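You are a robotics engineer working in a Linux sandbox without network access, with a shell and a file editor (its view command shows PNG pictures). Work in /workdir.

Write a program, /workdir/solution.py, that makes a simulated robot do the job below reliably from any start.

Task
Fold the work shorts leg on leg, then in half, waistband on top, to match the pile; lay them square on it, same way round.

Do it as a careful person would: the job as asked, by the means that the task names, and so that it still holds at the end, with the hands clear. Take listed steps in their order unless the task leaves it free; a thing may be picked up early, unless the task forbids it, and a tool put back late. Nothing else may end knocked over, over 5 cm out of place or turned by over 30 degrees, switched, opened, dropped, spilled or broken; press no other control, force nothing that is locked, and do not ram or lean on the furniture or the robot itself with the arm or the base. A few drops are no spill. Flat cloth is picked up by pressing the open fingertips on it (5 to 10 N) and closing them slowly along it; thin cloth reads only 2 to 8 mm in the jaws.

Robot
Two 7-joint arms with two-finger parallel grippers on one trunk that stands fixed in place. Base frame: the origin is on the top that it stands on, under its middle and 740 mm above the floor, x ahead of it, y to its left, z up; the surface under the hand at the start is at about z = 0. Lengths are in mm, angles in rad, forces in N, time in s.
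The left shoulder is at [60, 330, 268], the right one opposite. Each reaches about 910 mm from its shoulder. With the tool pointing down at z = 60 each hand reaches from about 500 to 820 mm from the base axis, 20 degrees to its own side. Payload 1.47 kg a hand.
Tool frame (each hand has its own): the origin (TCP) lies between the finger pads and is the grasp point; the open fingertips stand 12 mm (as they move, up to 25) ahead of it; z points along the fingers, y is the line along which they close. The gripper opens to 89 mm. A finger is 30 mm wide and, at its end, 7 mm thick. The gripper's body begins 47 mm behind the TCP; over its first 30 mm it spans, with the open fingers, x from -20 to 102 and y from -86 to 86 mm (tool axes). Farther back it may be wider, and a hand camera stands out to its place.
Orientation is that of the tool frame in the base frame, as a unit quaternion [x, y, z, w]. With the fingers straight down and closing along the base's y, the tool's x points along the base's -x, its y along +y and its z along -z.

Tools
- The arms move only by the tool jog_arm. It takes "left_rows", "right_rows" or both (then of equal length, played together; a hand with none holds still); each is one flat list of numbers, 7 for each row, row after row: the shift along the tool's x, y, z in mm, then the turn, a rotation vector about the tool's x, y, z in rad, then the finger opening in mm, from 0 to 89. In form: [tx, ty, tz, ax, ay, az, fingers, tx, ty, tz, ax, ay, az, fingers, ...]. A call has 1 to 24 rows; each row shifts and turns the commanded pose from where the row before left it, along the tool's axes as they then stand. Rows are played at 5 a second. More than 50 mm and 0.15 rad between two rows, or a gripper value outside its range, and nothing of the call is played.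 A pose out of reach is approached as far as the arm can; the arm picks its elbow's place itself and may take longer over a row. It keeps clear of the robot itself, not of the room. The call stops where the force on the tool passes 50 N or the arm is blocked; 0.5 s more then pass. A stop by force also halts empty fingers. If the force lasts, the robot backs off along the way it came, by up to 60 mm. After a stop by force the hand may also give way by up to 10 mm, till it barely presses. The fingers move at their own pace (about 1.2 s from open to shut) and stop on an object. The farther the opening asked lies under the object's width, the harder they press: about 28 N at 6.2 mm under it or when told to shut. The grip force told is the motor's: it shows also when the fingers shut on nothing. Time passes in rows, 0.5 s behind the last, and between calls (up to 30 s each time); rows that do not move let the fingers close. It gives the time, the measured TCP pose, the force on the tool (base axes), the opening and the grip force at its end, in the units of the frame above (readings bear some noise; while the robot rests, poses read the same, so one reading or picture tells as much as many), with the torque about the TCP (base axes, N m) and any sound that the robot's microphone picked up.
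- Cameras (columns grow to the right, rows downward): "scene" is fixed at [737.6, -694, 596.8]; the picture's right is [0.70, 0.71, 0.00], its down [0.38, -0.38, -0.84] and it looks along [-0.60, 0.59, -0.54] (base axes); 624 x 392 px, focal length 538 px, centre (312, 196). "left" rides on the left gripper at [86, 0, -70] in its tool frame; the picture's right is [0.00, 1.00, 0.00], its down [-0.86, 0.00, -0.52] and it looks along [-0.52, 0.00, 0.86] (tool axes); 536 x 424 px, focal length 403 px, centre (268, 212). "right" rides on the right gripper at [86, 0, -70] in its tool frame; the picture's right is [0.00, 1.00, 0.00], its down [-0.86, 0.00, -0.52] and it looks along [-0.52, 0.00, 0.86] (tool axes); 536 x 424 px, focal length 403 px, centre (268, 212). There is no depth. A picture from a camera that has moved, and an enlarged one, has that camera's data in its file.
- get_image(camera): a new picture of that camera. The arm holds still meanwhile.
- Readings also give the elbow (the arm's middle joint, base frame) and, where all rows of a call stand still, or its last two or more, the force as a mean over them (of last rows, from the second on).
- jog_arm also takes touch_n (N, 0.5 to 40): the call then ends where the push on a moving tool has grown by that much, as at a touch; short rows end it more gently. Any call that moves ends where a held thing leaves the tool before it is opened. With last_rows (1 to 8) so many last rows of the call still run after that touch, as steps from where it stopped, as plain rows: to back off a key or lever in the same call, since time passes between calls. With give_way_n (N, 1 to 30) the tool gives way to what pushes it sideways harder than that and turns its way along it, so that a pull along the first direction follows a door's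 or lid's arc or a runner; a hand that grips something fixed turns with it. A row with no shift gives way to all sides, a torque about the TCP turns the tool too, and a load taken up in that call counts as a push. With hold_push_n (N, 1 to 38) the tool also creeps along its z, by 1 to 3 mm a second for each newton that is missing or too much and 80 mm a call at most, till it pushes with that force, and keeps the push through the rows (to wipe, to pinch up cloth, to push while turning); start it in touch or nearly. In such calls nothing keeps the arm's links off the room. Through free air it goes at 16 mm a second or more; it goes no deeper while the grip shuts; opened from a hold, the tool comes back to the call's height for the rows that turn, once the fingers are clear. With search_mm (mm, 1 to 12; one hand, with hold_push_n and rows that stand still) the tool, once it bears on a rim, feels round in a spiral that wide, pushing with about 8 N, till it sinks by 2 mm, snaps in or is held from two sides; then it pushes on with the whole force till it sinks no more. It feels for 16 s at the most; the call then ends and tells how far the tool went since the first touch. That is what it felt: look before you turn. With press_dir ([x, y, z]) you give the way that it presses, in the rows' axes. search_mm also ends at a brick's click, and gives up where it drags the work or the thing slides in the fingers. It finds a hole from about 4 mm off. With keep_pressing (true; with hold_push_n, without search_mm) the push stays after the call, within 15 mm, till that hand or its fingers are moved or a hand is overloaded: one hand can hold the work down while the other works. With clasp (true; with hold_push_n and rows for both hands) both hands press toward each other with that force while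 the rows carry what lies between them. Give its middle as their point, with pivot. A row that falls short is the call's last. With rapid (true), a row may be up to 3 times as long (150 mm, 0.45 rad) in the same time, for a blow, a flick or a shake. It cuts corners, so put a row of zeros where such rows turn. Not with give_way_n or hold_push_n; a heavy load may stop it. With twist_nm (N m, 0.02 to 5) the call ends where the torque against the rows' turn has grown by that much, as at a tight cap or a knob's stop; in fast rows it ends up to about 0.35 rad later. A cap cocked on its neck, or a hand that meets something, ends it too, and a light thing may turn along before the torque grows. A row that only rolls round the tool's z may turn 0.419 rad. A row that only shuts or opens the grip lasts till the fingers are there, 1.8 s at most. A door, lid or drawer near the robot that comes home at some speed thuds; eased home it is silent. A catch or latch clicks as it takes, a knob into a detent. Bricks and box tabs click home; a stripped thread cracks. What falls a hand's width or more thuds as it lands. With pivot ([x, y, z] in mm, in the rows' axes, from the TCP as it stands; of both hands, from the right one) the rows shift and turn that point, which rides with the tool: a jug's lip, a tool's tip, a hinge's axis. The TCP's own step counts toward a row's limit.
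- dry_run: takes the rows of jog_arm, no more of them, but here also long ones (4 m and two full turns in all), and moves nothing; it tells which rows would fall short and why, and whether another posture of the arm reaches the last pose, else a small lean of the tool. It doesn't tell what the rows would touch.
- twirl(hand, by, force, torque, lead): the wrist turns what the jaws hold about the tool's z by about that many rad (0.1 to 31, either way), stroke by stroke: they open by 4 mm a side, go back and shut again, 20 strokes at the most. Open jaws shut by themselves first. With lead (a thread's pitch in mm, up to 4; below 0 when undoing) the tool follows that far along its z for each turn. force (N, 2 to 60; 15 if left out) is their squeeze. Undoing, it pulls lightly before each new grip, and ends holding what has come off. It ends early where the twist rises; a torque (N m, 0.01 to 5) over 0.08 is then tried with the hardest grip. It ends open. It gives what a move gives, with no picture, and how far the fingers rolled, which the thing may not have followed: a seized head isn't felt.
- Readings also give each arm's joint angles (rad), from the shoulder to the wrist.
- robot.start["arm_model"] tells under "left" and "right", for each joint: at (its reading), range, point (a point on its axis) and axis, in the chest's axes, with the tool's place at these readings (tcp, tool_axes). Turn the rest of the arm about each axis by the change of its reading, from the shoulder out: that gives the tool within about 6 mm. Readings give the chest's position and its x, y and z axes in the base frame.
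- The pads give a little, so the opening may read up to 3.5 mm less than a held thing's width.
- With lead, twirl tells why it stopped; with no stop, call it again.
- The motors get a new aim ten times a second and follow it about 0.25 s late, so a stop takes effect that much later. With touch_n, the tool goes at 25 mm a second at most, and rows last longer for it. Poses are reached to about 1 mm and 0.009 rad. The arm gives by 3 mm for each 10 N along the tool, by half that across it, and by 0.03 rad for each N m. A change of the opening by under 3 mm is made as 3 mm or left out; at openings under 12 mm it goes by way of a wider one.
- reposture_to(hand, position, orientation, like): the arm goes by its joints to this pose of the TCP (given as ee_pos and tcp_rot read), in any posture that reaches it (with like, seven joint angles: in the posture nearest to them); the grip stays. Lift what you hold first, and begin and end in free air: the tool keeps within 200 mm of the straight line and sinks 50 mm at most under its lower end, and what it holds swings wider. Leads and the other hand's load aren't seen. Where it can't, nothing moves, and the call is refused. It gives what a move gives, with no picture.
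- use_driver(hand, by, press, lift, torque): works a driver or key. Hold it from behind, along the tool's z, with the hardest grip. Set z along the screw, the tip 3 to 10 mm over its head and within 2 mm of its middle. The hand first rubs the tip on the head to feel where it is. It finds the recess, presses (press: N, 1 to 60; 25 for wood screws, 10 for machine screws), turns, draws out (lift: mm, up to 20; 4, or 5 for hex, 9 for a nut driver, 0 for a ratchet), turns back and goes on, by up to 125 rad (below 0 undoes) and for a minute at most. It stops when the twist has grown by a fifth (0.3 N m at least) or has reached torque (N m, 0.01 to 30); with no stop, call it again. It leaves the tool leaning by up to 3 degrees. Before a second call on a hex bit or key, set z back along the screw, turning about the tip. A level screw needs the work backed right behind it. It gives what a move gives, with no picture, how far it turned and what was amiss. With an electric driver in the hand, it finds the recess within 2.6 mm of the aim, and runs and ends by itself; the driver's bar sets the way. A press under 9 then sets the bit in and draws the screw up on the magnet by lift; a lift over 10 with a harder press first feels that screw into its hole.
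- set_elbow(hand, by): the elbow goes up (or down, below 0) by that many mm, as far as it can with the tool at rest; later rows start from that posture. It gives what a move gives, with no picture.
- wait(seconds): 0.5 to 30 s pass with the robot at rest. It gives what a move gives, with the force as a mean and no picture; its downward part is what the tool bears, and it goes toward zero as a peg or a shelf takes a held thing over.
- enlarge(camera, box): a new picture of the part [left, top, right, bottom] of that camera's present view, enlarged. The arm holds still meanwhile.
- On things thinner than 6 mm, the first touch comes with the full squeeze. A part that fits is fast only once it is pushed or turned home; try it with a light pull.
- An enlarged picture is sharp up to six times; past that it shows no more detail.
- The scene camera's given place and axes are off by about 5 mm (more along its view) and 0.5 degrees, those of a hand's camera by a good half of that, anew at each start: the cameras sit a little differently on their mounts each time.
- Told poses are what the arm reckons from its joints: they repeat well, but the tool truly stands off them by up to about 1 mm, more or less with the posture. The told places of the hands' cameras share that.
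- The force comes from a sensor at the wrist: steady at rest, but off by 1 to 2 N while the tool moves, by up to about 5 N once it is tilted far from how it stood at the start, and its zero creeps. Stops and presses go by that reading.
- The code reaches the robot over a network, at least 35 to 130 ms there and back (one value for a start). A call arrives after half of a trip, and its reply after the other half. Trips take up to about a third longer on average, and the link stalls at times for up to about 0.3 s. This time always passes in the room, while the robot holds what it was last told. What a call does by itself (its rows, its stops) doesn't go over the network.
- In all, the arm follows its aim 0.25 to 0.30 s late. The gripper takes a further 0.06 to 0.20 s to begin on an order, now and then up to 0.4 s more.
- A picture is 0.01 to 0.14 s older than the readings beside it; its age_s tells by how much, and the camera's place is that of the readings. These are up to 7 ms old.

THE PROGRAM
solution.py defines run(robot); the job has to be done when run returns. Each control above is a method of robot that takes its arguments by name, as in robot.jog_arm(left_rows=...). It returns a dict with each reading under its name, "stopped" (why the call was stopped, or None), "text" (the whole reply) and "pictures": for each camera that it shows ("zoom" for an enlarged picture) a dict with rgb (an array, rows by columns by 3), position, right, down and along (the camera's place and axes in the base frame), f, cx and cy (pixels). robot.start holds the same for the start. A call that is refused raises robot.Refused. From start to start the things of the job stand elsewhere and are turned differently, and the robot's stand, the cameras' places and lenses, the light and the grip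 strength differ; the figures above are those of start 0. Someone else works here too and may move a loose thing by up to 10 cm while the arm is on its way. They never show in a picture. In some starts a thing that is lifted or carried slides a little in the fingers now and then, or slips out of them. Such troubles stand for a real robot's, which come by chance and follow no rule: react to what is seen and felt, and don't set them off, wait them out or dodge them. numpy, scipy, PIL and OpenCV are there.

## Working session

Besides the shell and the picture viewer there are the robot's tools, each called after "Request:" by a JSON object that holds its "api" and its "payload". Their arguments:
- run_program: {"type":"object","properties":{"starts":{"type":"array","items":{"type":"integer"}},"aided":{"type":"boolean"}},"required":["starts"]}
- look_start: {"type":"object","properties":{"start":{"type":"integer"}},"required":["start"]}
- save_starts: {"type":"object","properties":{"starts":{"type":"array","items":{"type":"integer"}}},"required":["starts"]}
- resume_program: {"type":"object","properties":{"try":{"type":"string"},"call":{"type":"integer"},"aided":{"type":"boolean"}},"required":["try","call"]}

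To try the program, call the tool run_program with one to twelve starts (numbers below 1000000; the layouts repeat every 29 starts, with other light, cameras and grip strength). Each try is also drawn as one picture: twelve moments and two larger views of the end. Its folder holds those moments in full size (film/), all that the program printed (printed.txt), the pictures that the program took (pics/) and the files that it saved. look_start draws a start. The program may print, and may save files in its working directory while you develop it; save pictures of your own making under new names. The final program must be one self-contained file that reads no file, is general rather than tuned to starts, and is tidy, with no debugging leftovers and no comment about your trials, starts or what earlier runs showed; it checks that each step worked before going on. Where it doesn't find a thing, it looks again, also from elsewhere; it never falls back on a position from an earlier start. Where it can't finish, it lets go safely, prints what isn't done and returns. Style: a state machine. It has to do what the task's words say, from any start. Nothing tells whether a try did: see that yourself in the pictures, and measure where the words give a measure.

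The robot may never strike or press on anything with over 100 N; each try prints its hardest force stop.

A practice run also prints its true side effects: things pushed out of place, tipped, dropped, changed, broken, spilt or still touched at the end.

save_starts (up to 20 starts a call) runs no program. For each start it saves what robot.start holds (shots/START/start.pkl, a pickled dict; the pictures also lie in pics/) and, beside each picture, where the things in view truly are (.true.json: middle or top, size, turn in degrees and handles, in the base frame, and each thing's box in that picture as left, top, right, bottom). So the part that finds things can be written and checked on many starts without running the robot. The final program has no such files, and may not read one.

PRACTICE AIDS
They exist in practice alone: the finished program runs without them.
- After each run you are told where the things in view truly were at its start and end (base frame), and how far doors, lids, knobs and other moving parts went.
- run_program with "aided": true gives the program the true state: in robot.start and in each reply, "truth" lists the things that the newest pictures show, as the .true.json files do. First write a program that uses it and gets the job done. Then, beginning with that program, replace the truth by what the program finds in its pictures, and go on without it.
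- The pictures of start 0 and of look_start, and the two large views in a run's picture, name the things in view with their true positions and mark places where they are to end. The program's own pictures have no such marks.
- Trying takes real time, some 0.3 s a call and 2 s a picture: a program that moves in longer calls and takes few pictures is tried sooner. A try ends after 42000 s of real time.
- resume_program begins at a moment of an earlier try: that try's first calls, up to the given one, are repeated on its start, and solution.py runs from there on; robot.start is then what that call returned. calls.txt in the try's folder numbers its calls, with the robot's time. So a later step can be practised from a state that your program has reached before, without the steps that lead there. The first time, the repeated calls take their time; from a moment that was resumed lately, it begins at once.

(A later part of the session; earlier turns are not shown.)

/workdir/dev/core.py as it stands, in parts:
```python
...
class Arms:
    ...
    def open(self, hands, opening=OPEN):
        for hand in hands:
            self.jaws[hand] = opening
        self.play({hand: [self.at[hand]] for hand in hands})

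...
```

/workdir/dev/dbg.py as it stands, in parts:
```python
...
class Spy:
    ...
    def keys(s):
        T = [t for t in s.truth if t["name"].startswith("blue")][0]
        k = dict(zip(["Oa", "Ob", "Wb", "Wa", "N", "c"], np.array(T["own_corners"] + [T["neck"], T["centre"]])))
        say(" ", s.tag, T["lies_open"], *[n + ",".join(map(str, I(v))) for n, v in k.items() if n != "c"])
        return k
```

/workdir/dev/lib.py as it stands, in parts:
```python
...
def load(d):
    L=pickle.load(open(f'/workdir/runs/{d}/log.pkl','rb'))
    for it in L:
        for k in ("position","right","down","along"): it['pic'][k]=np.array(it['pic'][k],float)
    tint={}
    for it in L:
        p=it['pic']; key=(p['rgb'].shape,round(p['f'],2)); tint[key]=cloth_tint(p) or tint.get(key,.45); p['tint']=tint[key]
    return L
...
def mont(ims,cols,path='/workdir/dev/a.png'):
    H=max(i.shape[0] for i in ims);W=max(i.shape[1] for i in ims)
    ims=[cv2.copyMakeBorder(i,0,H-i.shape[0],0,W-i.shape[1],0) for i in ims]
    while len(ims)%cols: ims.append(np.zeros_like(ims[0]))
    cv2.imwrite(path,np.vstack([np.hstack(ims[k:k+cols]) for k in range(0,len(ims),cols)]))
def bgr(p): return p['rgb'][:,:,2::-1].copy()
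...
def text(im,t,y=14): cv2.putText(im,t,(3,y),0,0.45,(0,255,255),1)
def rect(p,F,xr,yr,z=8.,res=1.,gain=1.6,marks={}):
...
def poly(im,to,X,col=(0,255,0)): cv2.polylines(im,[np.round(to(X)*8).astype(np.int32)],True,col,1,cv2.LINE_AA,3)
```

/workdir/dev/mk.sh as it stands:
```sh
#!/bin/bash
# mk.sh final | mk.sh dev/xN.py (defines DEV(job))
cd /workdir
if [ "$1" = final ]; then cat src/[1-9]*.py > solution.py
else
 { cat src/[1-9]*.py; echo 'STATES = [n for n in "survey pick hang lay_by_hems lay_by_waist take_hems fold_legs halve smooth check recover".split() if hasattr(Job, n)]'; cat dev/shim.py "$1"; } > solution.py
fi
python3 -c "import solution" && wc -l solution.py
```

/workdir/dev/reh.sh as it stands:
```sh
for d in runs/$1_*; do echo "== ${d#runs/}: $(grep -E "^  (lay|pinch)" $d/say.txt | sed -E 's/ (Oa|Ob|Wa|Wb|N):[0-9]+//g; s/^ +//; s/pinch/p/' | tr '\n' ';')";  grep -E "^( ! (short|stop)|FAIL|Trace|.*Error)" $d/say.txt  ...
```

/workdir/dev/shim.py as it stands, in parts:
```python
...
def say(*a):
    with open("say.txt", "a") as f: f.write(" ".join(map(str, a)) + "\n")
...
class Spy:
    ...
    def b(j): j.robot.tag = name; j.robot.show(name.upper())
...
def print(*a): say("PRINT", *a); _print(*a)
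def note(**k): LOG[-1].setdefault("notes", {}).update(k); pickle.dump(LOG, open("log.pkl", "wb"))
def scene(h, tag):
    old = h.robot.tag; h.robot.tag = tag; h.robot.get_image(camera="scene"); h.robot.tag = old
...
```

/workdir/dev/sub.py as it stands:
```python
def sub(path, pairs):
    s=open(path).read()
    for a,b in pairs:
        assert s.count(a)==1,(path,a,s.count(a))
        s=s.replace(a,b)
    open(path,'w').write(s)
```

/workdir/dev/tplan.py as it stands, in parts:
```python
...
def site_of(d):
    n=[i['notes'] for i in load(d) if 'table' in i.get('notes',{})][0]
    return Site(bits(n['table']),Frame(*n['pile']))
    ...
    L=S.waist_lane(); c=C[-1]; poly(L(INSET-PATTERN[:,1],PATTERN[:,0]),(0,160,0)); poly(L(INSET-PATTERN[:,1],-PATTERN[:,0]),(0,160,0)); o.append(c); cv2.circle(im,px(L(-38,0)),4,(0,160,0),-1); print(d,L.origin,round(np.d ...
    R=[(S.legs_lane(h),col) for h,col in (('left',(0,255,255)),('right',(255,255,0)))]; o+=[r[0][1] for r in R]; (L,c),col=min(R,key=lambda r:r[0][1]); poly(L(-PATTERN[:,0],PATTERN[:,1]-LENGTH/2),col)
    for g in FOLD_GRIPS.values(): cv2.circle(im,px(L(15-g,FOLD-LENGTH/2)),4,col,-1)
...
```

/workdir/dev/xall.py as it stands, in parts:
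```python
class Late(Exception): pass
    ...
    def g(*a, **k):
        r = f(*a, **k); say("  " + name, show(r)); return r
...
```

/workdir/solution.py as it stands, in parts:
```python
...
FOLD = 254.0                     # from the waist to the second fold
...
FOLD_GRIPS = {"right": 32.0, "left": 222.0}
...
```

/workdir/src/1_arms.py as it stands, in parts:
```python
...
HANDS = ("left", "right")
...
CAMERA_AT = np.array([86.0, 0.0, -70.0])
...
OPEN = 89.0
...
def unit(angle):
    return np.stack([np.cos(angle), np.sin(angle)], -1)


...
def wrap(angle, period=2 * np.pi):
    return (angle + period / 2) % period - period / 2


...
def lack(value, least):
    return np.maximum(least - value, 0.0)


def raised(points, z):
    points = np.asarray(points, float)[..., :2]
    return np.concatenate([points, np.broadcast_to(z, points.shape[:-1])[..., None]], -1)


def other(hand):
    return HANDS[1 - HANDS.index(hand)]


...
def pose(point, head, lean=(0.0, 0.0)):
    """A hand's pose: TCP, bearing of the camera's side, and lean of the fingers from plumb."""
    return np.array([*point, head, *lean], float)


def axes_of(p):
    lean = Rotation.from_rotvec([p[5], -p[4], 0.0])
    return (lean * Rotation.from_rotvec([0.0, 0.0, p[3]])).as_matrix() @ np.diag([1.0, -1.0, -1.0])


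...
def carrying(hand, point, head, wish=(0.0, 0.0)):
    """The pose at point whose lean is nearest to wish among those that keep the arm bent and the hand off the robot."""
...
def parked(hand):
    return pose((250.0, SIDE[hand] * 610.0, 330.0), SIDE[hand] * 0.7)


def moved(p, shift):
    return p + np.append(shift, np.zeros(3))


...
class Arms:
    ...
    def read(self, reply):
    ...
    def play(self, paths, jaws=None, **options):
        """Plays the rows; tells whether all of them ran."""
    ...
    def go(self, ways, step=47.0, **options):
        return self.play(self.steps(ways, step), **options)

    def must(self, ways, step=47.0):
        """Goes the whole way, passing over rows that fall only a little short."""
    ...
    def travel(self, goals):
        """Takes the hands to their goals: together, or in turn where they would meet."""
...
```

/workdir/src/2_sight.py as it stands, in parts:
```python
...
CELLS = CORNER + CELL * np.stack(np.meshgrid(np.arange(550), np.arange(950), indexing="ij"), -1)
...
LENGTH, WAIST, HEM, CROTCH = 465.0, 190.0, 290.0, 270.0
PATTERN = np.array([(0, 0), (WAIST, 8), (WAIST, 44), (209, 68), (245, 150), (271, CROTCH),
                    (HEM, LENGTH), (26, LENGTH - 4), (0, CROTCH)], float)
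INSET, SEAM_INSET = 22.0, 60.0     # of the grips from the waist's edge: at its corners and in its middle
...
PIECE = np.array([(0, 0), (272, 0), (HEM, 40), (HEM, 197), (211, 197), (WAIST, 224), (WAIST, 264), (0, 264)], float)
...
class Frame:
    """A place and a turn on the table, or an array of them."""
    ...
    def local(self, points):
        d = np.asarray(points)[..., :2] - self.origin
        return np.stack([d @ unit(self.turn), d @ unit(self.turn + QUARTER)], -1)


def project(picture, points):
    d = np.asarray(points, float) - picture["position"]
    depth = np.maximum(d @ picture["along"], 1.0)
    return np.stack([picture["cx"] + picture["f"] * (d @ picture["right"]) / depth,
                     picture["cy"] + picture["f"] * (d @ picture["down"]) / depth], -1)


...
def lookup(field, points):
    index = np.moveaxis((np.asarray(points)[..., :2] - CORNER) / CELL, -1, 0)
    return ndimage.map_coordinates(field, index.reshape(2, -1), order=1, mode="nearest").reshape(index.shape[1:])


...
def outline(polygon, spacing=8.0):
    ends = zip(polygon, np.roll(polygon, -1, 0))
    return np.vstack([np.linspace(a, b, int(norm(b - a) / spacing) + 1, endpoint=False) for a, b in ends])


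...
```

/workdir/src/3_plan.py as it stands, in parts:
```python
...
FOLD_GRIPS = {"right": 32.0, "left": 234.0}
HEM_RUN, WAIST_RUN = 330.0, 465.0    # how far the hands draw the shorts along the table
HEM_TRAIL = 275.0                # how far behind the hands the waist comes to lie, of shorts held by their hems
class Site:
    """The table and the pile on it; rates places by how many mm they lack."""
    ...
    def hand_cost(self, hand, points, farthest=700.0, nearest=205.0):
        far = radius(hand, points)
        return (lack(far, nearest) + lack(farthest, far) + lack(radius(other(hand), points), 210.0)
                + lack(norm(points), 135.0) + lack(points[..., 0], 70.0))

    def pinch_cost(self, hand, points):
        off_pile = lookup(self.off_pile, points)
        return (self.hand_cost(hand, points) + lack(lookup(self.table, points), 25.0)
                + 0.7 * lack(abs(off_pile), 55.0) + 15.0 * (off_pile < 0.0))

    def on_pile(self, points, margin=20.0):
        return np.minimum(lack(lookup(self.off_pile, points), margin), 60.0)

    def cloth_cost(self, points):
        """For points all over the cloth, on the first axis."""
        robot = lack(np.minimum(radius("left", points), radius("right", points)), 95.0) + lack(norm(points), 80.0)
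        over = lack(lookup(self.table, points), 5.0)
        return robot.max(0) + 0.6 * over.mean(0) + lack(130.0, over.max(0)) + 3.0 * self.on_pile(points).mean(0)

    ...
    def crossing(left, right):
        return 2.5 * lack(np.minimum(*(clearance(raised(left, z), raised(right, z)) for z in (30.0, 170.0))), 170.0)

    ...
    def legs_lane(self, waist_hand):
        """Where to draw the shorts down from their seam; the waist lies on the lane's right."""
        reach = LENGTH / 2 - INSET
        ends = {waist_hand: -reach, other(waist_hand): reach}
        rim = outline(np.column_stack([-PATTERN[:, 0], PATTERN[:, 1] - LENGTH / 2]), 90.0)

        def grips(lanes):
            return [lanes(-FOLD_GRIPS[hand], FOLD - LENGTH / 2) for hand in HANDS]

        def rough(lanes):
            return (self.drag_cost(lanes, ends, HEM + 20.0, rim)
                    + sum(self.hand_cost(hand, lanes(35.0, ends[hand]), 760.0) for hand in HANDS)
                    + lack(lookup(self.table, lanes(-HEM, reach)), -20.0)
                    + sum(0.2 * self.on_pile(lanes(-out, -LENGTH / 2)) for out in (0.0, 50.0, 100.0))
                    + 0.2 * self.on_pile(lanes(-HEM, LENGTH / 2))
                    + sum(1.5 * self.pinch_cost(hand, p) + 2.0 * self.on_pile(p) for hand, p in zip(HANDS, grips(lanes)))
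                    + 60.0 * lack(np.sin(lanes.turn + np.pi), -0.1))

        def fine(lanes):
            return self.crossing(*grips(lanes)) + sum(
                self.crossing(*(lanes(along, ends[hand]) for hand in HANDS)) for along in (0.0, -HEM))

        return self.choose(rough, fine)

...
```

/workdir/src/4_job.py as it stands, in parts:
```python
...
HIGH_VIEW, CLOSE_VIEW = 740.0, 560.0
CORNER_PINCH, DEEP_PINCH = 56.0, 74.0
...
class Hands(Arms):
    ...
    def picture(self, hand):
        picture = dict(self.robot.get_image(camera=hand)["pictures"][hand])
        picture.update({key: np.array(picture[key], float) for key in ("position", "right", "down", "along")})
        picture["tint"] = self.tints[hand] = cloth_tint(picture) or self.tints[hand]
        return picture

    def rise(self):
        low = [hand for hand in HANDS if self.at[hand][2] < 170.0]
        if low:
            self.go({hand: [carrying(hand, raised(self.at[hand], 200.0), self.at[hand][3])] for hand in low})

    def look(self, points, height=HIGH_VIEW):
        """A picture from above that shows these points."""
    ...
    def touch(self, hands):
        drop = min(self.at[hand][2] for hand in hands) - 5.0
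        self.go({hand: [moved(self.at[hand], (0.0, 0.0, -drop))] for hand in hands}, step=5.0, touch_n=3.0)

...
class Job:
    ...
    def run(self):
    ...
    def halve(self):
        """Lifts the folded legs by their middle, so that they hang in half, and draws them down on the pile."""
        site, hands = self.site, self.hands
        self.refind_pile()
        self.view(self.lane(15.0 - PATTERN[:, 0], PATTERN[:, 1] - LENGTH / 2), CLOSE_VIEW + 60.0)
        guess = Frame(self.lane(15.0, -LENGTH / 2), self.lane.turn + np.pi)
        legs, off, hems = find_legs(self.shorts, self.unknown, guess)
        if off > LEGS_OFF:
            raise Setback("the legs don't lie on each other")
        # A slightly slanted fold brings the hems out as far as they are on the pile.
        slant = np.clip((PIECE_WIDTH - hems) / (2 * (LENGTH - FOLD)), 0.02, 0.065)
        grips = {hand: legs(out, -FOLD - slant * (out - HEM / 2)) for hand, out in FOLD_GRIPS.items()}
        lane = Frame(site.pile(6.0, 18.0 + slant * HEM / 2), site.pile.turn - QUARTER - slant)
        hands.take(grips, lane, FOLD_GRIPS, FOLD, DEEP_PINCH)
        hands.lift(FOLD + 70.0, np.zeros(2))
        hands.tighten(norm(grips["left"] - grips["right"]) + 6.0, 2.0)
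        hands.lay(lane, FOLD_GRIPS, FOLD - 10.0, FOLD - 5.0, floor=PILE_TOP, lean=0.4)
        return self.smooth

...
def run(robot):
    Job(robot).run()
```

View /workdir/dev/a.png

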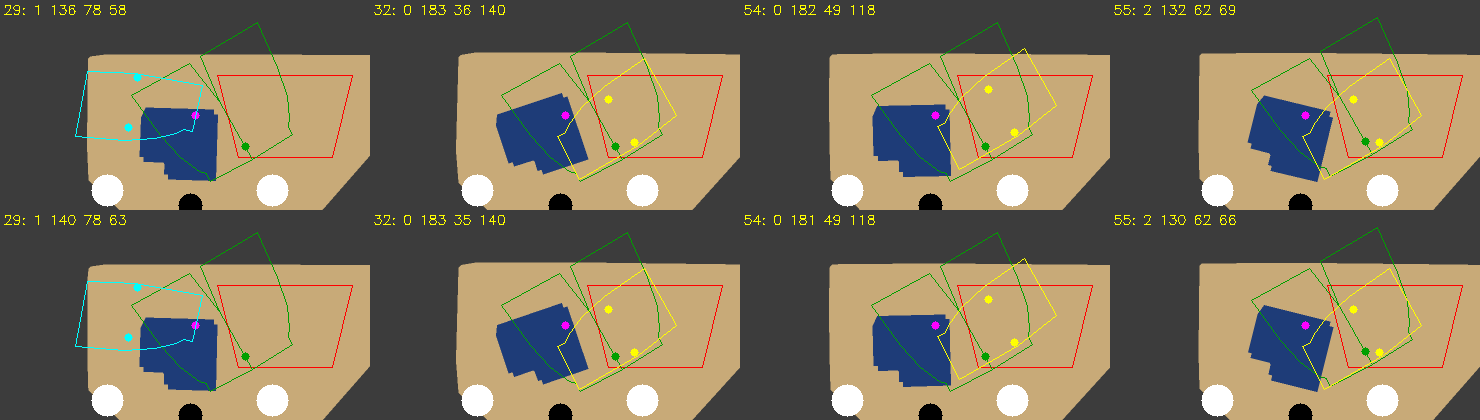

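```bash
cd /workdir && sed 's/(L,c),col=min(R,key=lambda r:r\[0\]\[1\])/(L,c),col=R[1]; print(L.origin,round(np.degrees(L.turn)))/' dev/tplan.py > dev/tplan2.py && python3 dev/tplan2.py 021_start29 021_start32 022_start54 022_start55
```

```text
021_start29 [ 200. -240.] 210
[520. 180.] 350
021_start32 [ 200. -240.] 210
[ 500. -260.] 320
022_start54 [ 200. -240.] 210
[520. 180.] 350
022_start55 [ 220. -280.] 210
[540. 160.] 350
```

View /workdir/dev/a.png

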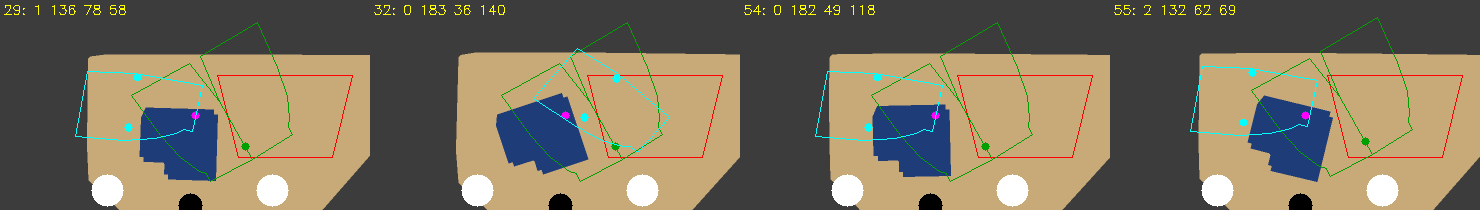

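```bash
cd /workdir && cat > dev/tc.py <<'E'
exec(open('/workdir/dev/tplan.py').read().split("if __name__")[0])
for d in ['021_start32','022_start54','021_start29','022_start55']:
  S=site_of(d); reach=LENGTH/2-INSET; ends={'right':SEAM_INSET-LENGTH/2,'left':reach}
  rim = outline(np.column_stack([-PATTERN[:, 0], PATTERN[:, 1] - LENGTH / 2]), 90.0); pts=np.vstack([rim,(rim[::2]+rim.mean(0))/2])
  for wrun in (310,200):
    L=S.lanes; g=[L(15-FOLD_GRIPS[h],FOLD-LENGTH/2) for h in HANDS]
    ok=(lookup(S.off_pile,g[0])>25)&(lookup(S.off_pile,g[1])>25)&(np.cos(L.turn)>0)&(lookup(S.table,L(0,reach))>0)&(lookup(S.table,g[0])>20)&(L.origin[:,0]>300)
    L=Frame(L.origin[ok],L.turn[ok]); g=[x[ok] for x in g]; run={'right':wrun,'left':310}
    T=dict(cloth=S.cloth_cost(L(pts[:,:1],pts[:,1:])),end=sum(S.hand_cost(h,L(0,ends[h]),740)+lack(lookup(S.table,L(0,ends[h])),20) for h in HANDS),
      start=sum(S.hand_cost(h,L(-run[h],ends[h]),800,165)+S.hand_cost(h,L(-run[h]/2,ends[h]),790,185) for h in HANDS),O=lack(lookup(S.table,L(-HEM,reach)),-20),
      pinch=sum(1.5*S.pinch_cost(h,p) for h,p in zip(HANDS,g)),xg=S.crossing(*g),xe=S.crossing(*(L(0,ends[h]) for h in HANDS)),xs=S.crossing(*(L(-run[h],ends[h]) for h in HANDS)))
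    c=sum(T.values())
    for side in (1,-1):
      k=np.argmin(c+1e3*(side*L.origin[:,1]<0)); print(d,wrun,L.origin[k],round(np.degrees(L.turn[k])),int(c[k]),{a:int(v[k]) for a,v in T.items() if v[k]>=1},'offpile',int(lookup(S.off_pile,g[0][k])))
E
python3 dev/tc.py
```

```text
021_start32 310 [460. 180.] 340 128 {'cloth': 71, 'O': 41, 'pinch': 14} offpile 41
021_start32 310 [ 440. -300.] 310 76 {'cloth': 18, 'end': 12, 'start': 33, 'pinch': 13} offpile 42
021_start32 200 [440. 160.] 330 126 {'cloth': 69, 'O': 54, 'pinch': 2} offpile 52
021_start32 200 [ 440. -300.] 310 70 {'cloth': 18, 'end': 12, 'start': 26, 'pinch': 13} offpile 42
022_start54 310 [500. 180.] 340 112 {'cloth': 56, 'O': 55} offpile 54
022_start54 310 [ 440. -300.] 310 88 {'cloth': 16, 'end': 16, 'start': 33, 'pinch': 23} offpile 32
022_start54 200 [500. 180.] 340 112 {'cloth': 56, 'O': 55} offpile 54
022_start54 200 [ 440. -320.] 310 80 {'cloth': 18, 'end': 25, 'start': 34, 'pinch': 2} offpile 52
021_start29 310 [500. 180.] 350 60 {'cloth': 47, 'O': 6, 'pinch': 6} offpile 49
021_start29 310 [ 400. -340.] 300 166 {'cloth': 39, 'end': 30, 'start': 65, 'pinch': 31} offpile 25
021_start29 200 [500. 180.] 350 60 {'cloth': 47, 'O': 6, 'pinch': 6} offpile 49
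021_start29 200 [ 480. -300.] 330 121 {'cloth': 17, 'end': 4, 'start': 3, 'xg': 96} offpile 54
022_start55 310 [540. 160.] 350 66 {'cloth': 45, 'pinch': 20} offpile 35
022_start55 310 [ 440. -340.] 310 179 {'cloth': 21, 'end': 37, 'start': 75, 'pinch': 30, 'xg': 15} offpile 26
022_start55 200 [540. 160.] 350 66 {'cloth': 45, 'pinch': 20} offpile 35
022_start55 200 [ 480. -320.] 330 126 {'cloth': 16, 'xg': 110} offpile 61
```

```bash
cd /workdir && python3 - <<'E'
exec(open('dev/sub.py').read())
sub('src/3_plan.py',[('''        ends = {waist_hand: -reach, other(waist_hand): reach}
''','''        ends = {waist_hand: SEAM_INSET - LENGTH / 2, other(waist_hand): reach}
'''),('''[lanes(-FOLD_GRIPS[hand], FOLD - LENGTH / 2)''','''[lanes(IN_JAWS - FOLD_GRIPS[hand], FOLD - LENGTH / 2)'''),
('''2.0 * self.on_pile(p) for''','''3.0 * self.on_pile(p, 30.0) for'''),
('''HEM_RUN, WAIST_RUN =''','''IN_JAWS = 15.0                   # a held fold comes to lie this far beyond the hands
HEM_RUN, WAIST_RUN =''')])
sub('src/4_job.py',[('self.lane(15.0 - PATTERN[:, 0]','self.lane(IN_JAWS - PATTERN[:, 0]'),('self.lane(15.0, -LENGTH / 2)','self.lane(IN_JAWS, -LENGTH / 2)')])
E
python3 - <<'E'
exec(open('/workdir/dev/lib.py').read())
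for d in sorted(x[14:] for x in glob.glob('/workdir/runs/02[568]_*')):
  for it in load(d):
    n=it.get('notes',{})
    if 'legs' in n:
      G=Frame(*n['legs']); F=Frame(*n['lane']); print(d,np.round(F.local(G(0,-261))-(0,261-LENGTH/2)),round(wrap(G.turn-F.turn-np.pi),2),end='; ')
E
dev/mk.sh dev/x3.py
```

```text
025_start30 [ 29. -17.] -0.07; 025_start34 [ 26. -13.] -0.06; 026_start32 [ 27. -17.] -0.05; 026_start38 [24. -9.] -0.04; 026_start44 [ 21. -11.] -0.01; 028_start29 [10. -6.] -0.03; 028_start31 [ 23. -16.] -0.06; 028_start33 [31. -9.] -0.04; 028_start35 [ 25. -17.] -0.03; 028_start37 [25. -8.] -0.05; 028_start41 [ 20. -11.] -0.03; 1364 solution.py
```

Request:
{"api": "run_program", "payload": {"starts": [29,32,54,55,34,41], "aided": true}}

```text
start 29: the program ran to its end; ended at 117 s after 46 calls; force stops 0; side effects: none; picture: runs/029_start29/film.png
truly, at the start (base frame, mm): blue work shorts middle [318.0, -344.0, 27.0], its own corners (two of the hem, then the upper outer ends) [[272.0, -307.0, 2.0], [283.0, -432.0, 1.0], [278.0, -374.0, 13.0], [229.0, -346.0, 1.0]], the middle of its top edge [298.0, -485.0, 34.0], 24% lying open; folded work shorts middle [227.0, 42.0, 24.0], turned 89.0 degrees; folded work shorts middle [247.0, 43.0, 8.0], turned 87.0 degrees
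truly, at the end (base frame, mm): blue work shorts middle [318.0, -344.0, 27.0], its own corners (two of the hem, then the upper outer ends) [[272.0, -307.0, 2.0], [283.0, -432.0, 1.0], [278.0, -374.0, 13.0], [229.0, -346.0, 1.0]], the middle of its top edge [298.0, -485.0, 33.0], 24% lying open
Done: the shorts lie folded on the pile.

start 32: the program ran to its end; ended at 116 s after 46 calls; force stops 0; side effects: none; picture: runs/029_start32/film.png
truly, at the start (base frame, mm): blue work shorts middle [293.0, -414.0, 27.0], its own corners (two of the hem, then the upper outer ends) [[253.0, -373.0, 1.0], [247.0, -496.0, 1.0], [249.0, -440.0, 13.0], [204.0, -405.0, 1.0]], the middle of its top edge [255.0, -552.0, 34.0], 24% lying open; folded work shorts middle [257.0, 71.0, 24.0], turned 110.0 degrees; folded work shorts middle [280.0, 66.0, 8.0], turned 108.0 degrees
truly, at the end (base frame, mm): blue work shorts middle [293.0, -414.0, 27.0], its own corners (two of the hem, then the upper outer ends) [[253.0, -373.0, 2.0], [247.0, -496.0, 1.0], [249.0, -440.0, 13.0], [204.0, -405.0, 1.0]], the middle of its top edge [255.0, -552.0, 33.0], 24% lying open
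Done: the shorts lie folded on the pile.

start 54: the program ran to its end; ended at 118 s after 46 calls; force stops 0; side effects: none; picture: runs/029_start54/film.png
truly, at the start (base frame, mm): blue work shorts middle [295.0, -355.0, 27.0], its own corners (two of the hem, then the upper outer ends) [[260.0, -309.0, 1.0], [240.0, -431.0, 1.0], [249.0, -375.0, 13.0], [208.0, -335.0, 1.0]], the middle of its top edge [241.0, -487.0, 33.0], 24% lying open; folded work shorts middle [244.0, 78.0, 24.0], turned 93.0 degrees; folded work shorts middle [263.0, 80.0, 8.0], turned 90.0 degrees
truly, at the end (base frame, mm): blue work shorts middle [295.0, -355.0, 27.0], its own corners (two of the hem, then the upper outer ends) [[260.0, -309.0, 1.0], [240.0, -431.0, 1.0], [249.0, -375.0, 13.0], [208.0, -335.0, 1.0]], the middle of its top edge [241.0, -487.0, 33.0], 24% lying open
Done: the shorts lie folded on the pile.

start 55: the program ran to its end; ended at 115 s after 46 calls; force stops 0; side effects: none; picture: runs/029_start55/film.png
truly, at the start (base frame, mm): blue work shorts middle [382.0, -359.0, 27.0], its own corners (two of the hem, then the upper outer ends) [[356.0, -308.0, 1.0], [316.0, -426.0, 1.0], [334.0, -371.0, 13.0], [300.0, -326.0, 1.0]], the middle of its top edge [308.0, -481.0, 33.0], 24% lying open; folded work shorts middle [255.0, 54.0, 24.0], turned 78.0 degrees; folded work shorts middle [268.0, 42.0, 8.0], turned 75.0 degrees
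truly, at the end (base frame, mm): blue work shorts middle [382.0, -360.0, 27.0], its own corners (two of the hem, then the upper outer ends) [[356.0, -308.0, 1.0], [316.0, -426.0, 1.0], [333.0, -371.0, 13.0], [300.0, -326.0, 1.0]], the middle of its top edge [308.0, -481.0, 33.0], 24% lying open
Done: the shorts lie folded on the pile.

start 34: the program ran to its end; ended at 107 s after 44 calls; force stops 0; side effects: none; picture: runs/029_start34/film.png
truly, at the start (base frame, mm): blue work shorts middle [378.0, -238.0, 27.0], its own corners (two of the hem, then the upper outer ends) [[330.0, -206.0, 2.0], [352.0, -328.0, 1.0], [341.0, -272.0, 13.0], [290.0, -248.0, 1.0]], the middle of its top edge [372.0, -380.0, 34.0], 24% lying open; folded work shorts middle [299.0, 233.0, 24.0], turned 102.0 degrees; folded work shorts middle [316.0, 230.0, 8.0], turned 100.0 degrees
truly, at the end (base frame, mm): blue work shorts middle [378.0, -238.0, 27.0], its own corners (two of the hem, then the upper outer ends) [[330.0, -206.0, 2.0], [352.0, -328.0, 1.0], [341.0, -272.0, 13.0], [290.0, -248.0, 1.0]], the middle of its top edge [372.0, -380.0, 34.0], 24% lying open
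Done: the shorts lie folded on the pile.

start 41: the program ran to its end; ended at 120 s after 47 calls; force stops 0; side effects: none; picture: runs/029_start41/film.png
truly, at the start (base frame, mm): blue work shorts middle [188.0, 22.0, 27.0], its own corners (two of the hem, then the upper outer ends) [[175.0, 78.0, 2.0], [106.0, -25.0, 1.0], [137.0, 23.0, 13.0], [117.0, 75.0, 1.0]], the middle of its top edge [85.0, -76.0, 33.0], 24% lying open; folded work shorts middle [530.0, 463.0, 24.0], turned 45.0 degrees; folded work shorts middle [546.0, 451.0, 8.0], turned 43.0 degrees
truly, at the end (base frame, mm): blue work shorts middle [188.0, 22.0, 27.0], its own corners (two of the hem, then the upper outer ends) [[175.0, 78.0, 2.0], [106.0, -25.0, 1.0], [137.0, 23.0, 13.0], [117.0, 75.0, 1.0]], the middle of its top edge [85.0, -76.0, 33.0], 24% lying open; folded work shorts middle [530.0, 463.0, 24.0], turned 45.0 degrees
Done: the shorts lie folded on the pile.
```

```bash
cd /workdir && bash dev/reh.sh 029
```

```text
== 029_start29: lay 520,-380 0;p l250,-204 r250,-556;lay 200,-240 210;p r226,-225 l546,-40;lay 520,180 350;p r507,206 l310,250;lay 335,-104 -4;
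== 029_start32: lay 540,-360 0;p l270,-184 r270,-536;lay 200,-240 210;p r226,-225 l546,-40;lay 440,-300 310;p r447,-272 l324,-111;lay 407,-32 16;
== 029_start34: lay 540,-240 0;p l270,-64 r270,-416;lay 200,20 140;p l223,1 r506,-237;lay 260,-200 190;p r281,-220 l481,-194;lay 435,102 8;
== 029_start41: lay 520,280 0;p l250,456 r250,104;lay 200,240 150;p l226,225 r546,40;lay 260,20 230;p r289,18 l426,167;lay 494,282 -49;
== 029_start54: lay 520,-380 0;p l250,-204 r250,-556;lay 200,-240 210;p r226,-225 l546,-40;lay 440,-300 310;p r447,-272 l324,-111;lay 356,-73 -1;
== 029_start55: lay 520,-380 0;p l250,-204 r250,-556;lay 200,-240 210;p r226,-225 l546,-40;lay 540,160 350;p r527,186 l330,230;lay 326,-120 -16;
```

```bash
cd /workdir && sed -i 's/^IN_JAWS = 15.0/IN_JAWS = 24.0/' src/3_plan.py && cat > dev/te.py <<'E'
exec(open('/workdir/dev/lib.py').read())
ims=[]
for d in sys.argv[1:]:
    L=load(d); F=Frame(*[i for i in L if i['tag']=='check'][-1]['notes']['pile'])
    p=[i for i in L if i['tag']=='down'][-1]['pic']
    for im in [bgr(i['pic']) for i in L if i['tag']=='pat'][-2:-1]+[cv2.imread(sorted(glob.glob(f'runs/{d}/film/*'))[-1])]:
      s=im.shape[1]/624
      u=project(p,raised(F([-30,330,330,-30],[-30,-30,300,300]),40.))*s; c=u.mean(0).astype(int); w=int(np.ptp(u[:,0])/2)
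      im=im[max(c[1]-w*2//3,0):c[1]+w*2//3,max(c[0]-w,0):c[0]+w]
      im=cv2.resize(im,None,fx=390/im.shape[1],fy=390/im.shape[1],interpolation=cv2.INTER_CUBIC); im=np.clip(im*1.6,0,255).astype(np.uint8); text(im,d); ims.append(im[:260])
mont(ims,4)
E
python3 dev/te.py 028_start31 028_start33 028_start35 028_start37
```

```text
Traceback (most recent call last):
  File "/workdir/dev/te.py", line 10, in <module>
    im=cv2.resize(im,None,fx=390/im.shape[1],fy=390/im.shape[1],interpolation=cv2.INTER_CUBIC); im=np.clip(im*1.6,0,255).astype(np.uint8); text(im,d); ims.append(im[:260])
cv2.error: OpenCV(4.12.0) /io/opencv/modules/imgproc/src/resize.cpp:4208: error: (-215:Assertion failed) !ssize.empty() in function 'resize'
```

View /workdir/dev/a.png

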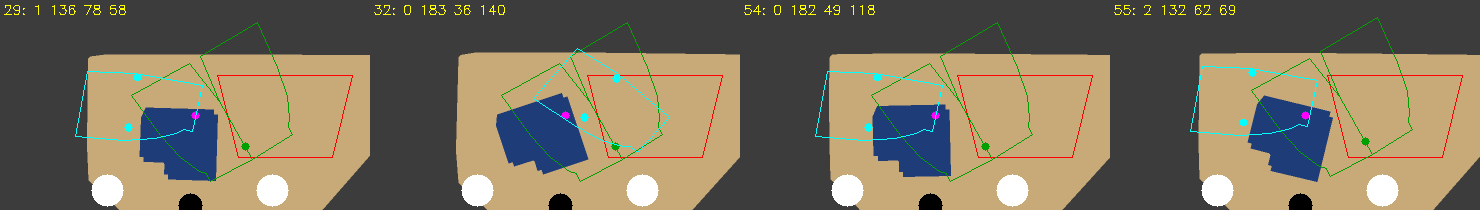

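```bash
cd /workdir && cat > dev/te.py <<'E'
exec(open('/workdir/dev/lib.py').read())
ims=[]
for d in sys.argv[1:]:
    L=load(d); F=Frame(*[i for i in L if i['tag']=='check'][-1]['notes']['pile'])
    p=[i for i in L if i['tag']=='down'][-1]['pic']
    u=project(p,raised(F([-30,330,330,-30],[-30,-30,300,300]),40.)); c=u.mean(0).astype(int); w=int(np.ptp(u[:,0])/2)
    E=cv2.imread(sorted(glob.glob(f'runs/{d}/film/*'))[-1]); print(d,c,w,E.shape,p['position'])
    for im in [bgr(i['pic']) for i in L if i['tag']=='pat'][-2:]:
      im=im[max(c[1]-w*2//3,0):c[1]+w*2//3,max(c[0]-w,0):c[0]+w]
      if im.size and c[0]>0 and c[0]<624:
        im=cv2.resize(im,None,fx=390/im.shape[1],fy=390/im.shape[1],interpolation=cv2.INTER_CUBIC); im=np.clip(im*1.6,0,255).astype(np.uint8); text(im,d); ims.append(im[:300])
mont(ims,4)
E
python3 dev/te.py 028_start31 028_start33 028_start35 028_start37 028_start41 028_start29
```

```text
028_start31 [642 616] 250 (400, 640, 3) [877.9 230.2 708.7]
028_start33 [693 596] 294 (400, 640, 3) [908.4 218.9 584.4]
028_start35 [627 455] 206 (400, 640, 3) [824.2 -52.6 658.6]
028_start37 [600 263] 146 (400, 640, 3) [ 714.2 -408.6  779.1]
028_start41 [713 532] 239 (400, 640, 3) [940.2  84.7 571.4]
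028_start29 [513 261] 142 (400, 640, 3) [ 885.2 -341.5  633.6]
```

View /workdir/dev/a.png

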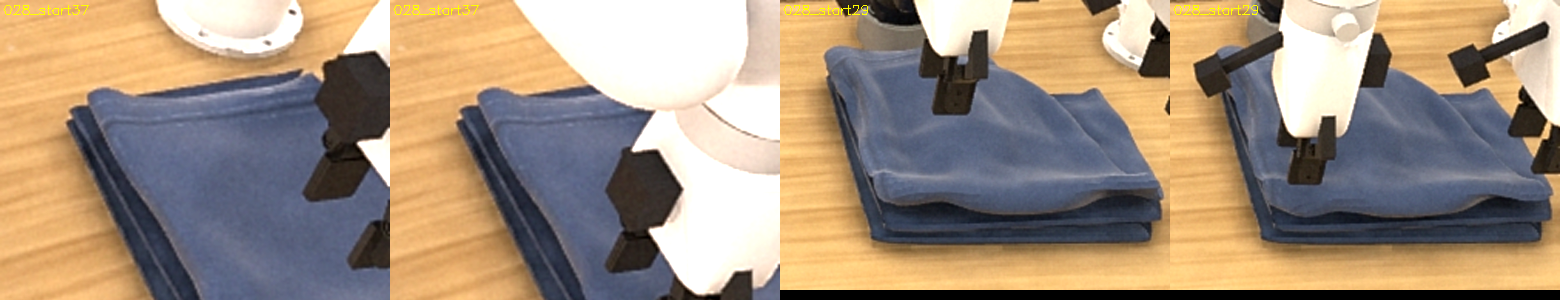

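View /workdir/runs/028_start35/film.png

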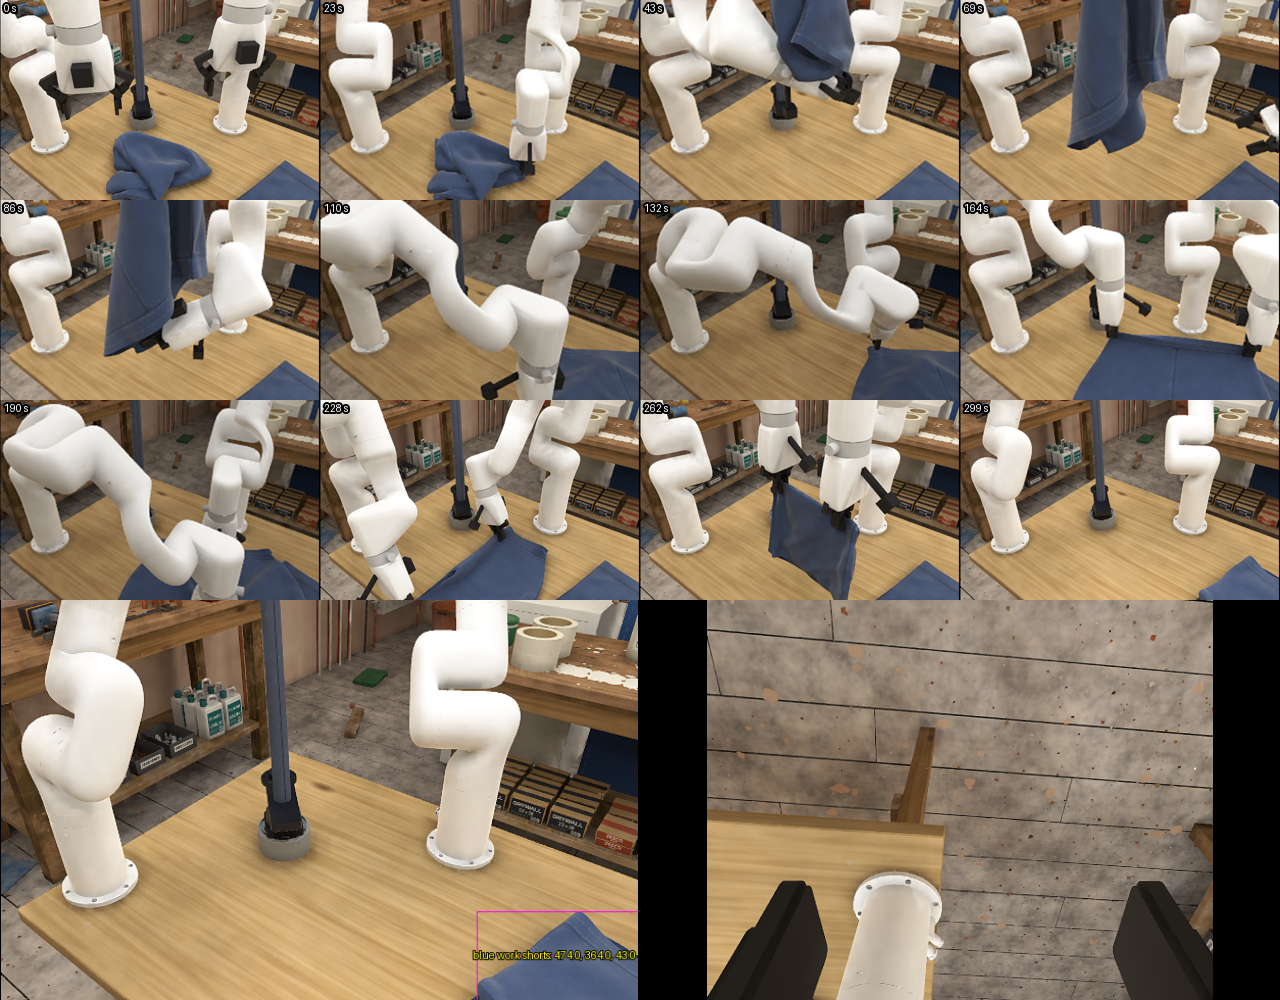

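```bash
cd /workdir && grep -h "seen" runs/028_start37/say.txt runs/028_start35/say.txt | sed -E 's/(Oa|Ob|Wa|Wb|N)-?[0-9]+,-?[0-9]+,/\1 /g'; sed -n '112,142p' runs/028_start37/calls.txt | cut -c1-110; cat > dev/x4.py <<'E'
# resume at the start of halve
def restore(job, d):
    L = pickle.load(open(f"/workdir/runs/{d}/log.pkl", "rb"))
    n = [i["notes"] for i in L if "table" in i.get("notes", {})][0]; m = [i["notes"] for i in L if "legs" in i.get("notes", {})][-1]
    t = np.unpackbits(n["table"])[:CELLS.shape[0] * CELLS.shape[1]].reshape(CELLS.shape[:2]) > 0
    job.site = job.hands.site = Site(t, Frame(*m["pile"])); job.lane = Frame(*m["lane"]); job.lifted = True
    for h in HANDS:
        if job.robot.start[h + "_width"] < 20: job.hands.holding.add(h); job.hands.jaws[h] = 0.0
        else: job.hands.jaws[h] = round(job.robot.start[h + "_width"])
def top(j, name):
    scene(j.hands, "pat"); T = [t for t in j.robot.truth or [] if t["name"].startswith("blue")]
    say("  top", name, T[0]["top_z"], *[n + S([*j.site.pile.local(v), v[2]]) for n, v in j.robot.keys().items()], *[S([*j.site.pile.local(v), v[2]]) for v in T[0]["corners"]])
def views(j):
    h, pile = j.hands, j.site.pile; h.rise(); h.jaws = dict.fromkeys(HANDS, OPEN); j.robot.tag = "side"
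    p = pose((0, 0, 0), pile.turn, unit(pile.turn) * 1.35); p[:3] = raised(pile(-230.0, 90.0), 300.0) - axes_of(p) @ CAMERA_AT
    h.travel({"left": parked("left"), "right": p}); h.picture("right")
    j.robot.tag = "check"; h.look(pile(*PIECE.T), CLOSE_VIEW); note(pile=(pile.origin, pile.turn))
E
cat dev/x4.py > dev/x5.py; cat >> dev/x5.py <<'E'
def DEV(job):
    global DEEP_PINCH
    restore(job, "028_start37"); DEEP_PINCH = 54.0
    job.halve(); top(job, "laid"); views(job)
E
dev/mk.sh dev/x5.py
```

```text
  seen 0.67 Oa 25 Ob 32 Wb 3 Wa 12 N 2
  seen 0.87 Oa -94 Ob 17 Wb 9 Wa 47 N 13
  seen 0.48 Oa 25 Ob 13 Wb 16 Wa 33 N 16
  seen 0.65 Oa 1 Ob 8 Wb 5 Wa 20 N 2
  seen 0.88 Oa 11 Ob -85 Wb 3 Wa 25 N 2
  seen 0.49 Oa -24 Ob -39 Wb 13 Wa 41 N 14
112 232.6 s jog_arm
113 235.6 s reposture_to
114 240.6 s jog_arm
115 240.7 s get_image
116 246.1 s jog_arm
117 246.1 s get_image
118 251.8 s jog_arm
119 254.0 s jog_arm
120 256.2 s jog_arm
121 262.1 s jog_arm
122 265.7 s jog_arm
123 266.8 s wait
124 267.9 s jog_arm
125 268.0 s get_image
126 268.1 s get_image
127 268.1 s get_image
128 273.4 s jog_arm
129 274.6 s wait
130 279.0 s jog_arm
131 280.6 s jog_arm
132 280.6 s get_image
133 282.9 s jog_arm
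134 284.1 s jog_arm
135 285.4 s jog_arm
136 285.5 s get_image
137 286.7 s jog_arm
138 289.4 s jog_arm
139 291.2 s jog_arm
140 292.4 s jog_arm
141 292.5 s get_image
142 294.5 s jog_arm
1351 solution.py
```

Request:
{"api": "resume_program", "payload": {"try": "028_start37", "call": 112, "aided": true}}

```text
start 37: the program ran to its end; ended at 291 s after 24 calls; force stops 0; side effects: none; picture: runs/030_start37/film.png
truly, at the start (base frame, mm): blue work shorts middle [309.0, -142.0, 27.0], its own corners (two of the hem, then the upper outer ends) [[283.0, -90.0, 1.0], [243.0, -208.0, 1.0], [261.0, -153.0, 13.0], [227.0, -109.0, 1.0]], the middle of its top edge [235.0, -263.0, 33.0], 24% lying open; folded work shorts middle [299.0, 250.0, 24.0], turned 82.0 degrees; folded work shorts middle [316.0, 241.0, 8.0], turned 80.0 degrees
truly, at the end (base frame, mm): blue work shorts middle [302.0, 234.0, 43.0], its own corners (two of the hem, then the upper outer ends) [[295.0, 380.0, 33.0], [235.0, 403.0, 32.0], [174.0, 304.0, 49.0], [188.0, 303.0, 65.0]], the middle of its top edge [137.0, 133.0, 51.0], 30% lying open; folded work shorts middle [299.0, 250.0, 24.0], turned 82.0 degrees
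```

```bash
cd /workdir; grep -E "shut|top|~|!|real|Error|line" runs/030_start37/say.txt | cut -c1-200; cat > dev/tx.py <<'E'
exec(open('/workdir/dev/lib.py').read())
ims=[]
for d in sys.argv[1:]:
    L=load(d); c=[i for i in L if i['tag']=='check'][-1]; F=Frame(*c['notes']['pile']); B=Frame(F(154,134),F.turn+0.017)
    im,to=rect(c['pic'],B,(-190,190),(-160,160),z=45,res=1.,gain=1.9); poly(im,to,B([-158.5,158.5,158.5,-158.5],[-139,-139,139,139])); text(im,d); row=[im]
    for it in [i for i in L if i['tag']=='side']:
      p=it['pic']; u=project(p,raised(F([-20,320,320,-20],[-30,-30,290,290]),45.)); a=np.maximum(u.min(0)-(0,25),0).astype(int); b=u.max(0).astype(int)+(0,25)
      im=bgr(p)[a[1]:b[1],a[0]:b[0]]; im=cv2.resize(im,None,fx=320/im.shape[0],fy=320/im.shape[0],interpolation=cv2.INTER_CUBIC); row.append(np.clip(im*1.8,0,255).astype(np.uint8)[:320])
    ims.append(np.hstack(row))
mont(ims,1)
E
python3 dev/tx.py 030_start37
```

```text
 ! reposture left 1 [-0.9, -0.5, -0.0, 2.2, -0.0, 1.4, -0.3]
  shut #9 t262 l454,-260,30 w8.2 F7 r253,-275,33 w7.5 F6
  top laid 76.0 Oa279,159,33 Ob292,222,32 Wb185,267,49 Wa186,253,65 N10,277,51 292,222,32 5,278,43 -2,31,58 269,5,55
 ! wound right 23 314,168,456 [-0.3, -0.4, 1.2, 1.7, 0.5, 1.1, -0.3]
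real 1721
```

View /workdir/dev/a.png

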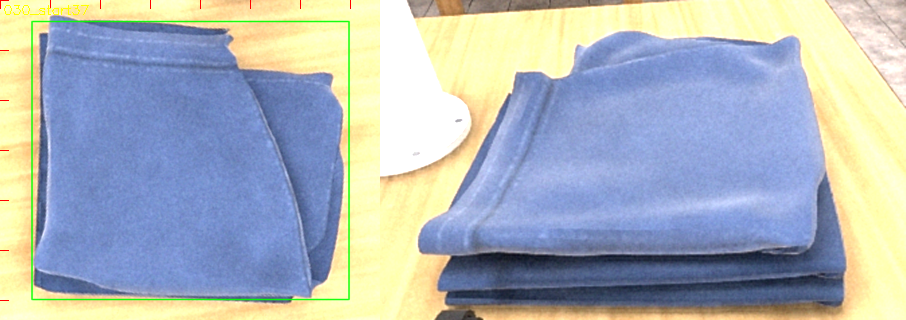

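```bash
cd /workdir && tail -9 runs/030_start37/calls.txt; cat dev/x4.py > dev/x5.py; cat >> dev/x5.py <<'E'
def DEV(job):
    restore(job, "028_start37"); h, pile = job.hands, job.site.pile
    job.halve(); top(job, "laid")
    def pat(places, f):
        above = {hand: [carrying(hand, raised(p, 105.0), h.at[hand][3])] for hand, p in places.items()}
        h.must(above); h.touch(places); h.play({hand: [h.at[hand]] * 8 for hand in places}, hold_push_n=f); say("z", *[S(h.at[s][2:3]) for s in places]); h.go(above, 20.0)
    h.jaws = dict.fromkeys(HANDS, 15.0)
    pat({"right": pile(30, 30), "left": pile(245, 18)}, 18.0); top(job, "hard")
    h.must({"right": [moved(h.at["right"], (0, -120, 100))]})
    pat({"left": pile(172, 245)}, 15.0); top(job, "waist")
    views(job)
E
dev/mk.sh dev/x5.py
```

```text
128 280.2 s jog_arm
129 282.1 s jog_arm
130 283.5 s jog_arm
131 284.7 s jog_arm
132 284.7 s get_image
133 288.0 s jog_arm
134 288.0 s get_image
135 290.6 s jog_arm
136 290.7 s get_image
1358 solution.py
```

Request:
{"api": "resume_program", "payload": {"try": "028_start37", "call": 112, "aided": true}}

```text
start 37: the program ran to its end; ended at 313 s after 36 calls; force stops 0; side effects: none; picture: runs/031_start37/film.png
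truly, at the start (base frame, mm): blue work shorts middle [309.0, -142.0, 27.0], its own corners (two of the hem, then the upper outer ends) [[283.0, -90.0, 1.0], [243.0, -208.0, 1.0], [261.0, -153.0, 13.0], [227.0, -109.0, 1.0]], the middle of its top edge [235.0, -263.0, 33.0], 24% lying open; folded work shorts middle [299.0, 250.0, 24.0], turned 82.0 degrees; folded work shorts middle [316.0, 241.0, 8.0], turned 80.0 degrees
truly, at the end (base frame, mm): blue work shorts middle [292.0, 209.0, 48.0], its own corners (two of the hem, then the upper outer ends) [[291.0, 385.0, 36.0], [212.0, 212.0, 33.0], [150.0, 255.0, 43.0], [189.0, 302.0, 33.0]], the middle of its top edge [145.0, 135.0, 62.0], 30% lying open; folded work shorts middle [299.0, 250.0, 24.0], turned 82.0 degrees
```

```bash
cd /workdir && grep -E "shut|top|~|! s|^z|real|Error|line" runs/031_start37/say.txt | cut -c1-200; python3 dev/tx.py 030_start37 031_start37
```

```text
  shut #9 t263 l453,-260,30 w11.9 F7 r255,-275,34 w8.8 F8
   ~l #13 w11.2>4.8 z337
  top laid 80.0 Oa279,163,34 Ob100,215,33 Wb133,284,42 Wa183,246,44 N12,269,62 287,181,51 -14,274,41 8,12,56 283,22,43
z 66 61
  top hard 80.0 Oa283,164,36 Ob100,215,33 Wb133,284,42 Wa183,247,44 N12,268,62 288,177,56 -14,274,42 7,9,45 276,10,31
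z 56
   ~l #30 w16.7>15.3 z99
  top waist 79.0 Oa283,164,36 Ob100,215,33 Wb133,283,43 Wa186,252,33 N14,269,62 287,178,55 -14,274,41 7,10,47 276,10,32
real 397
```

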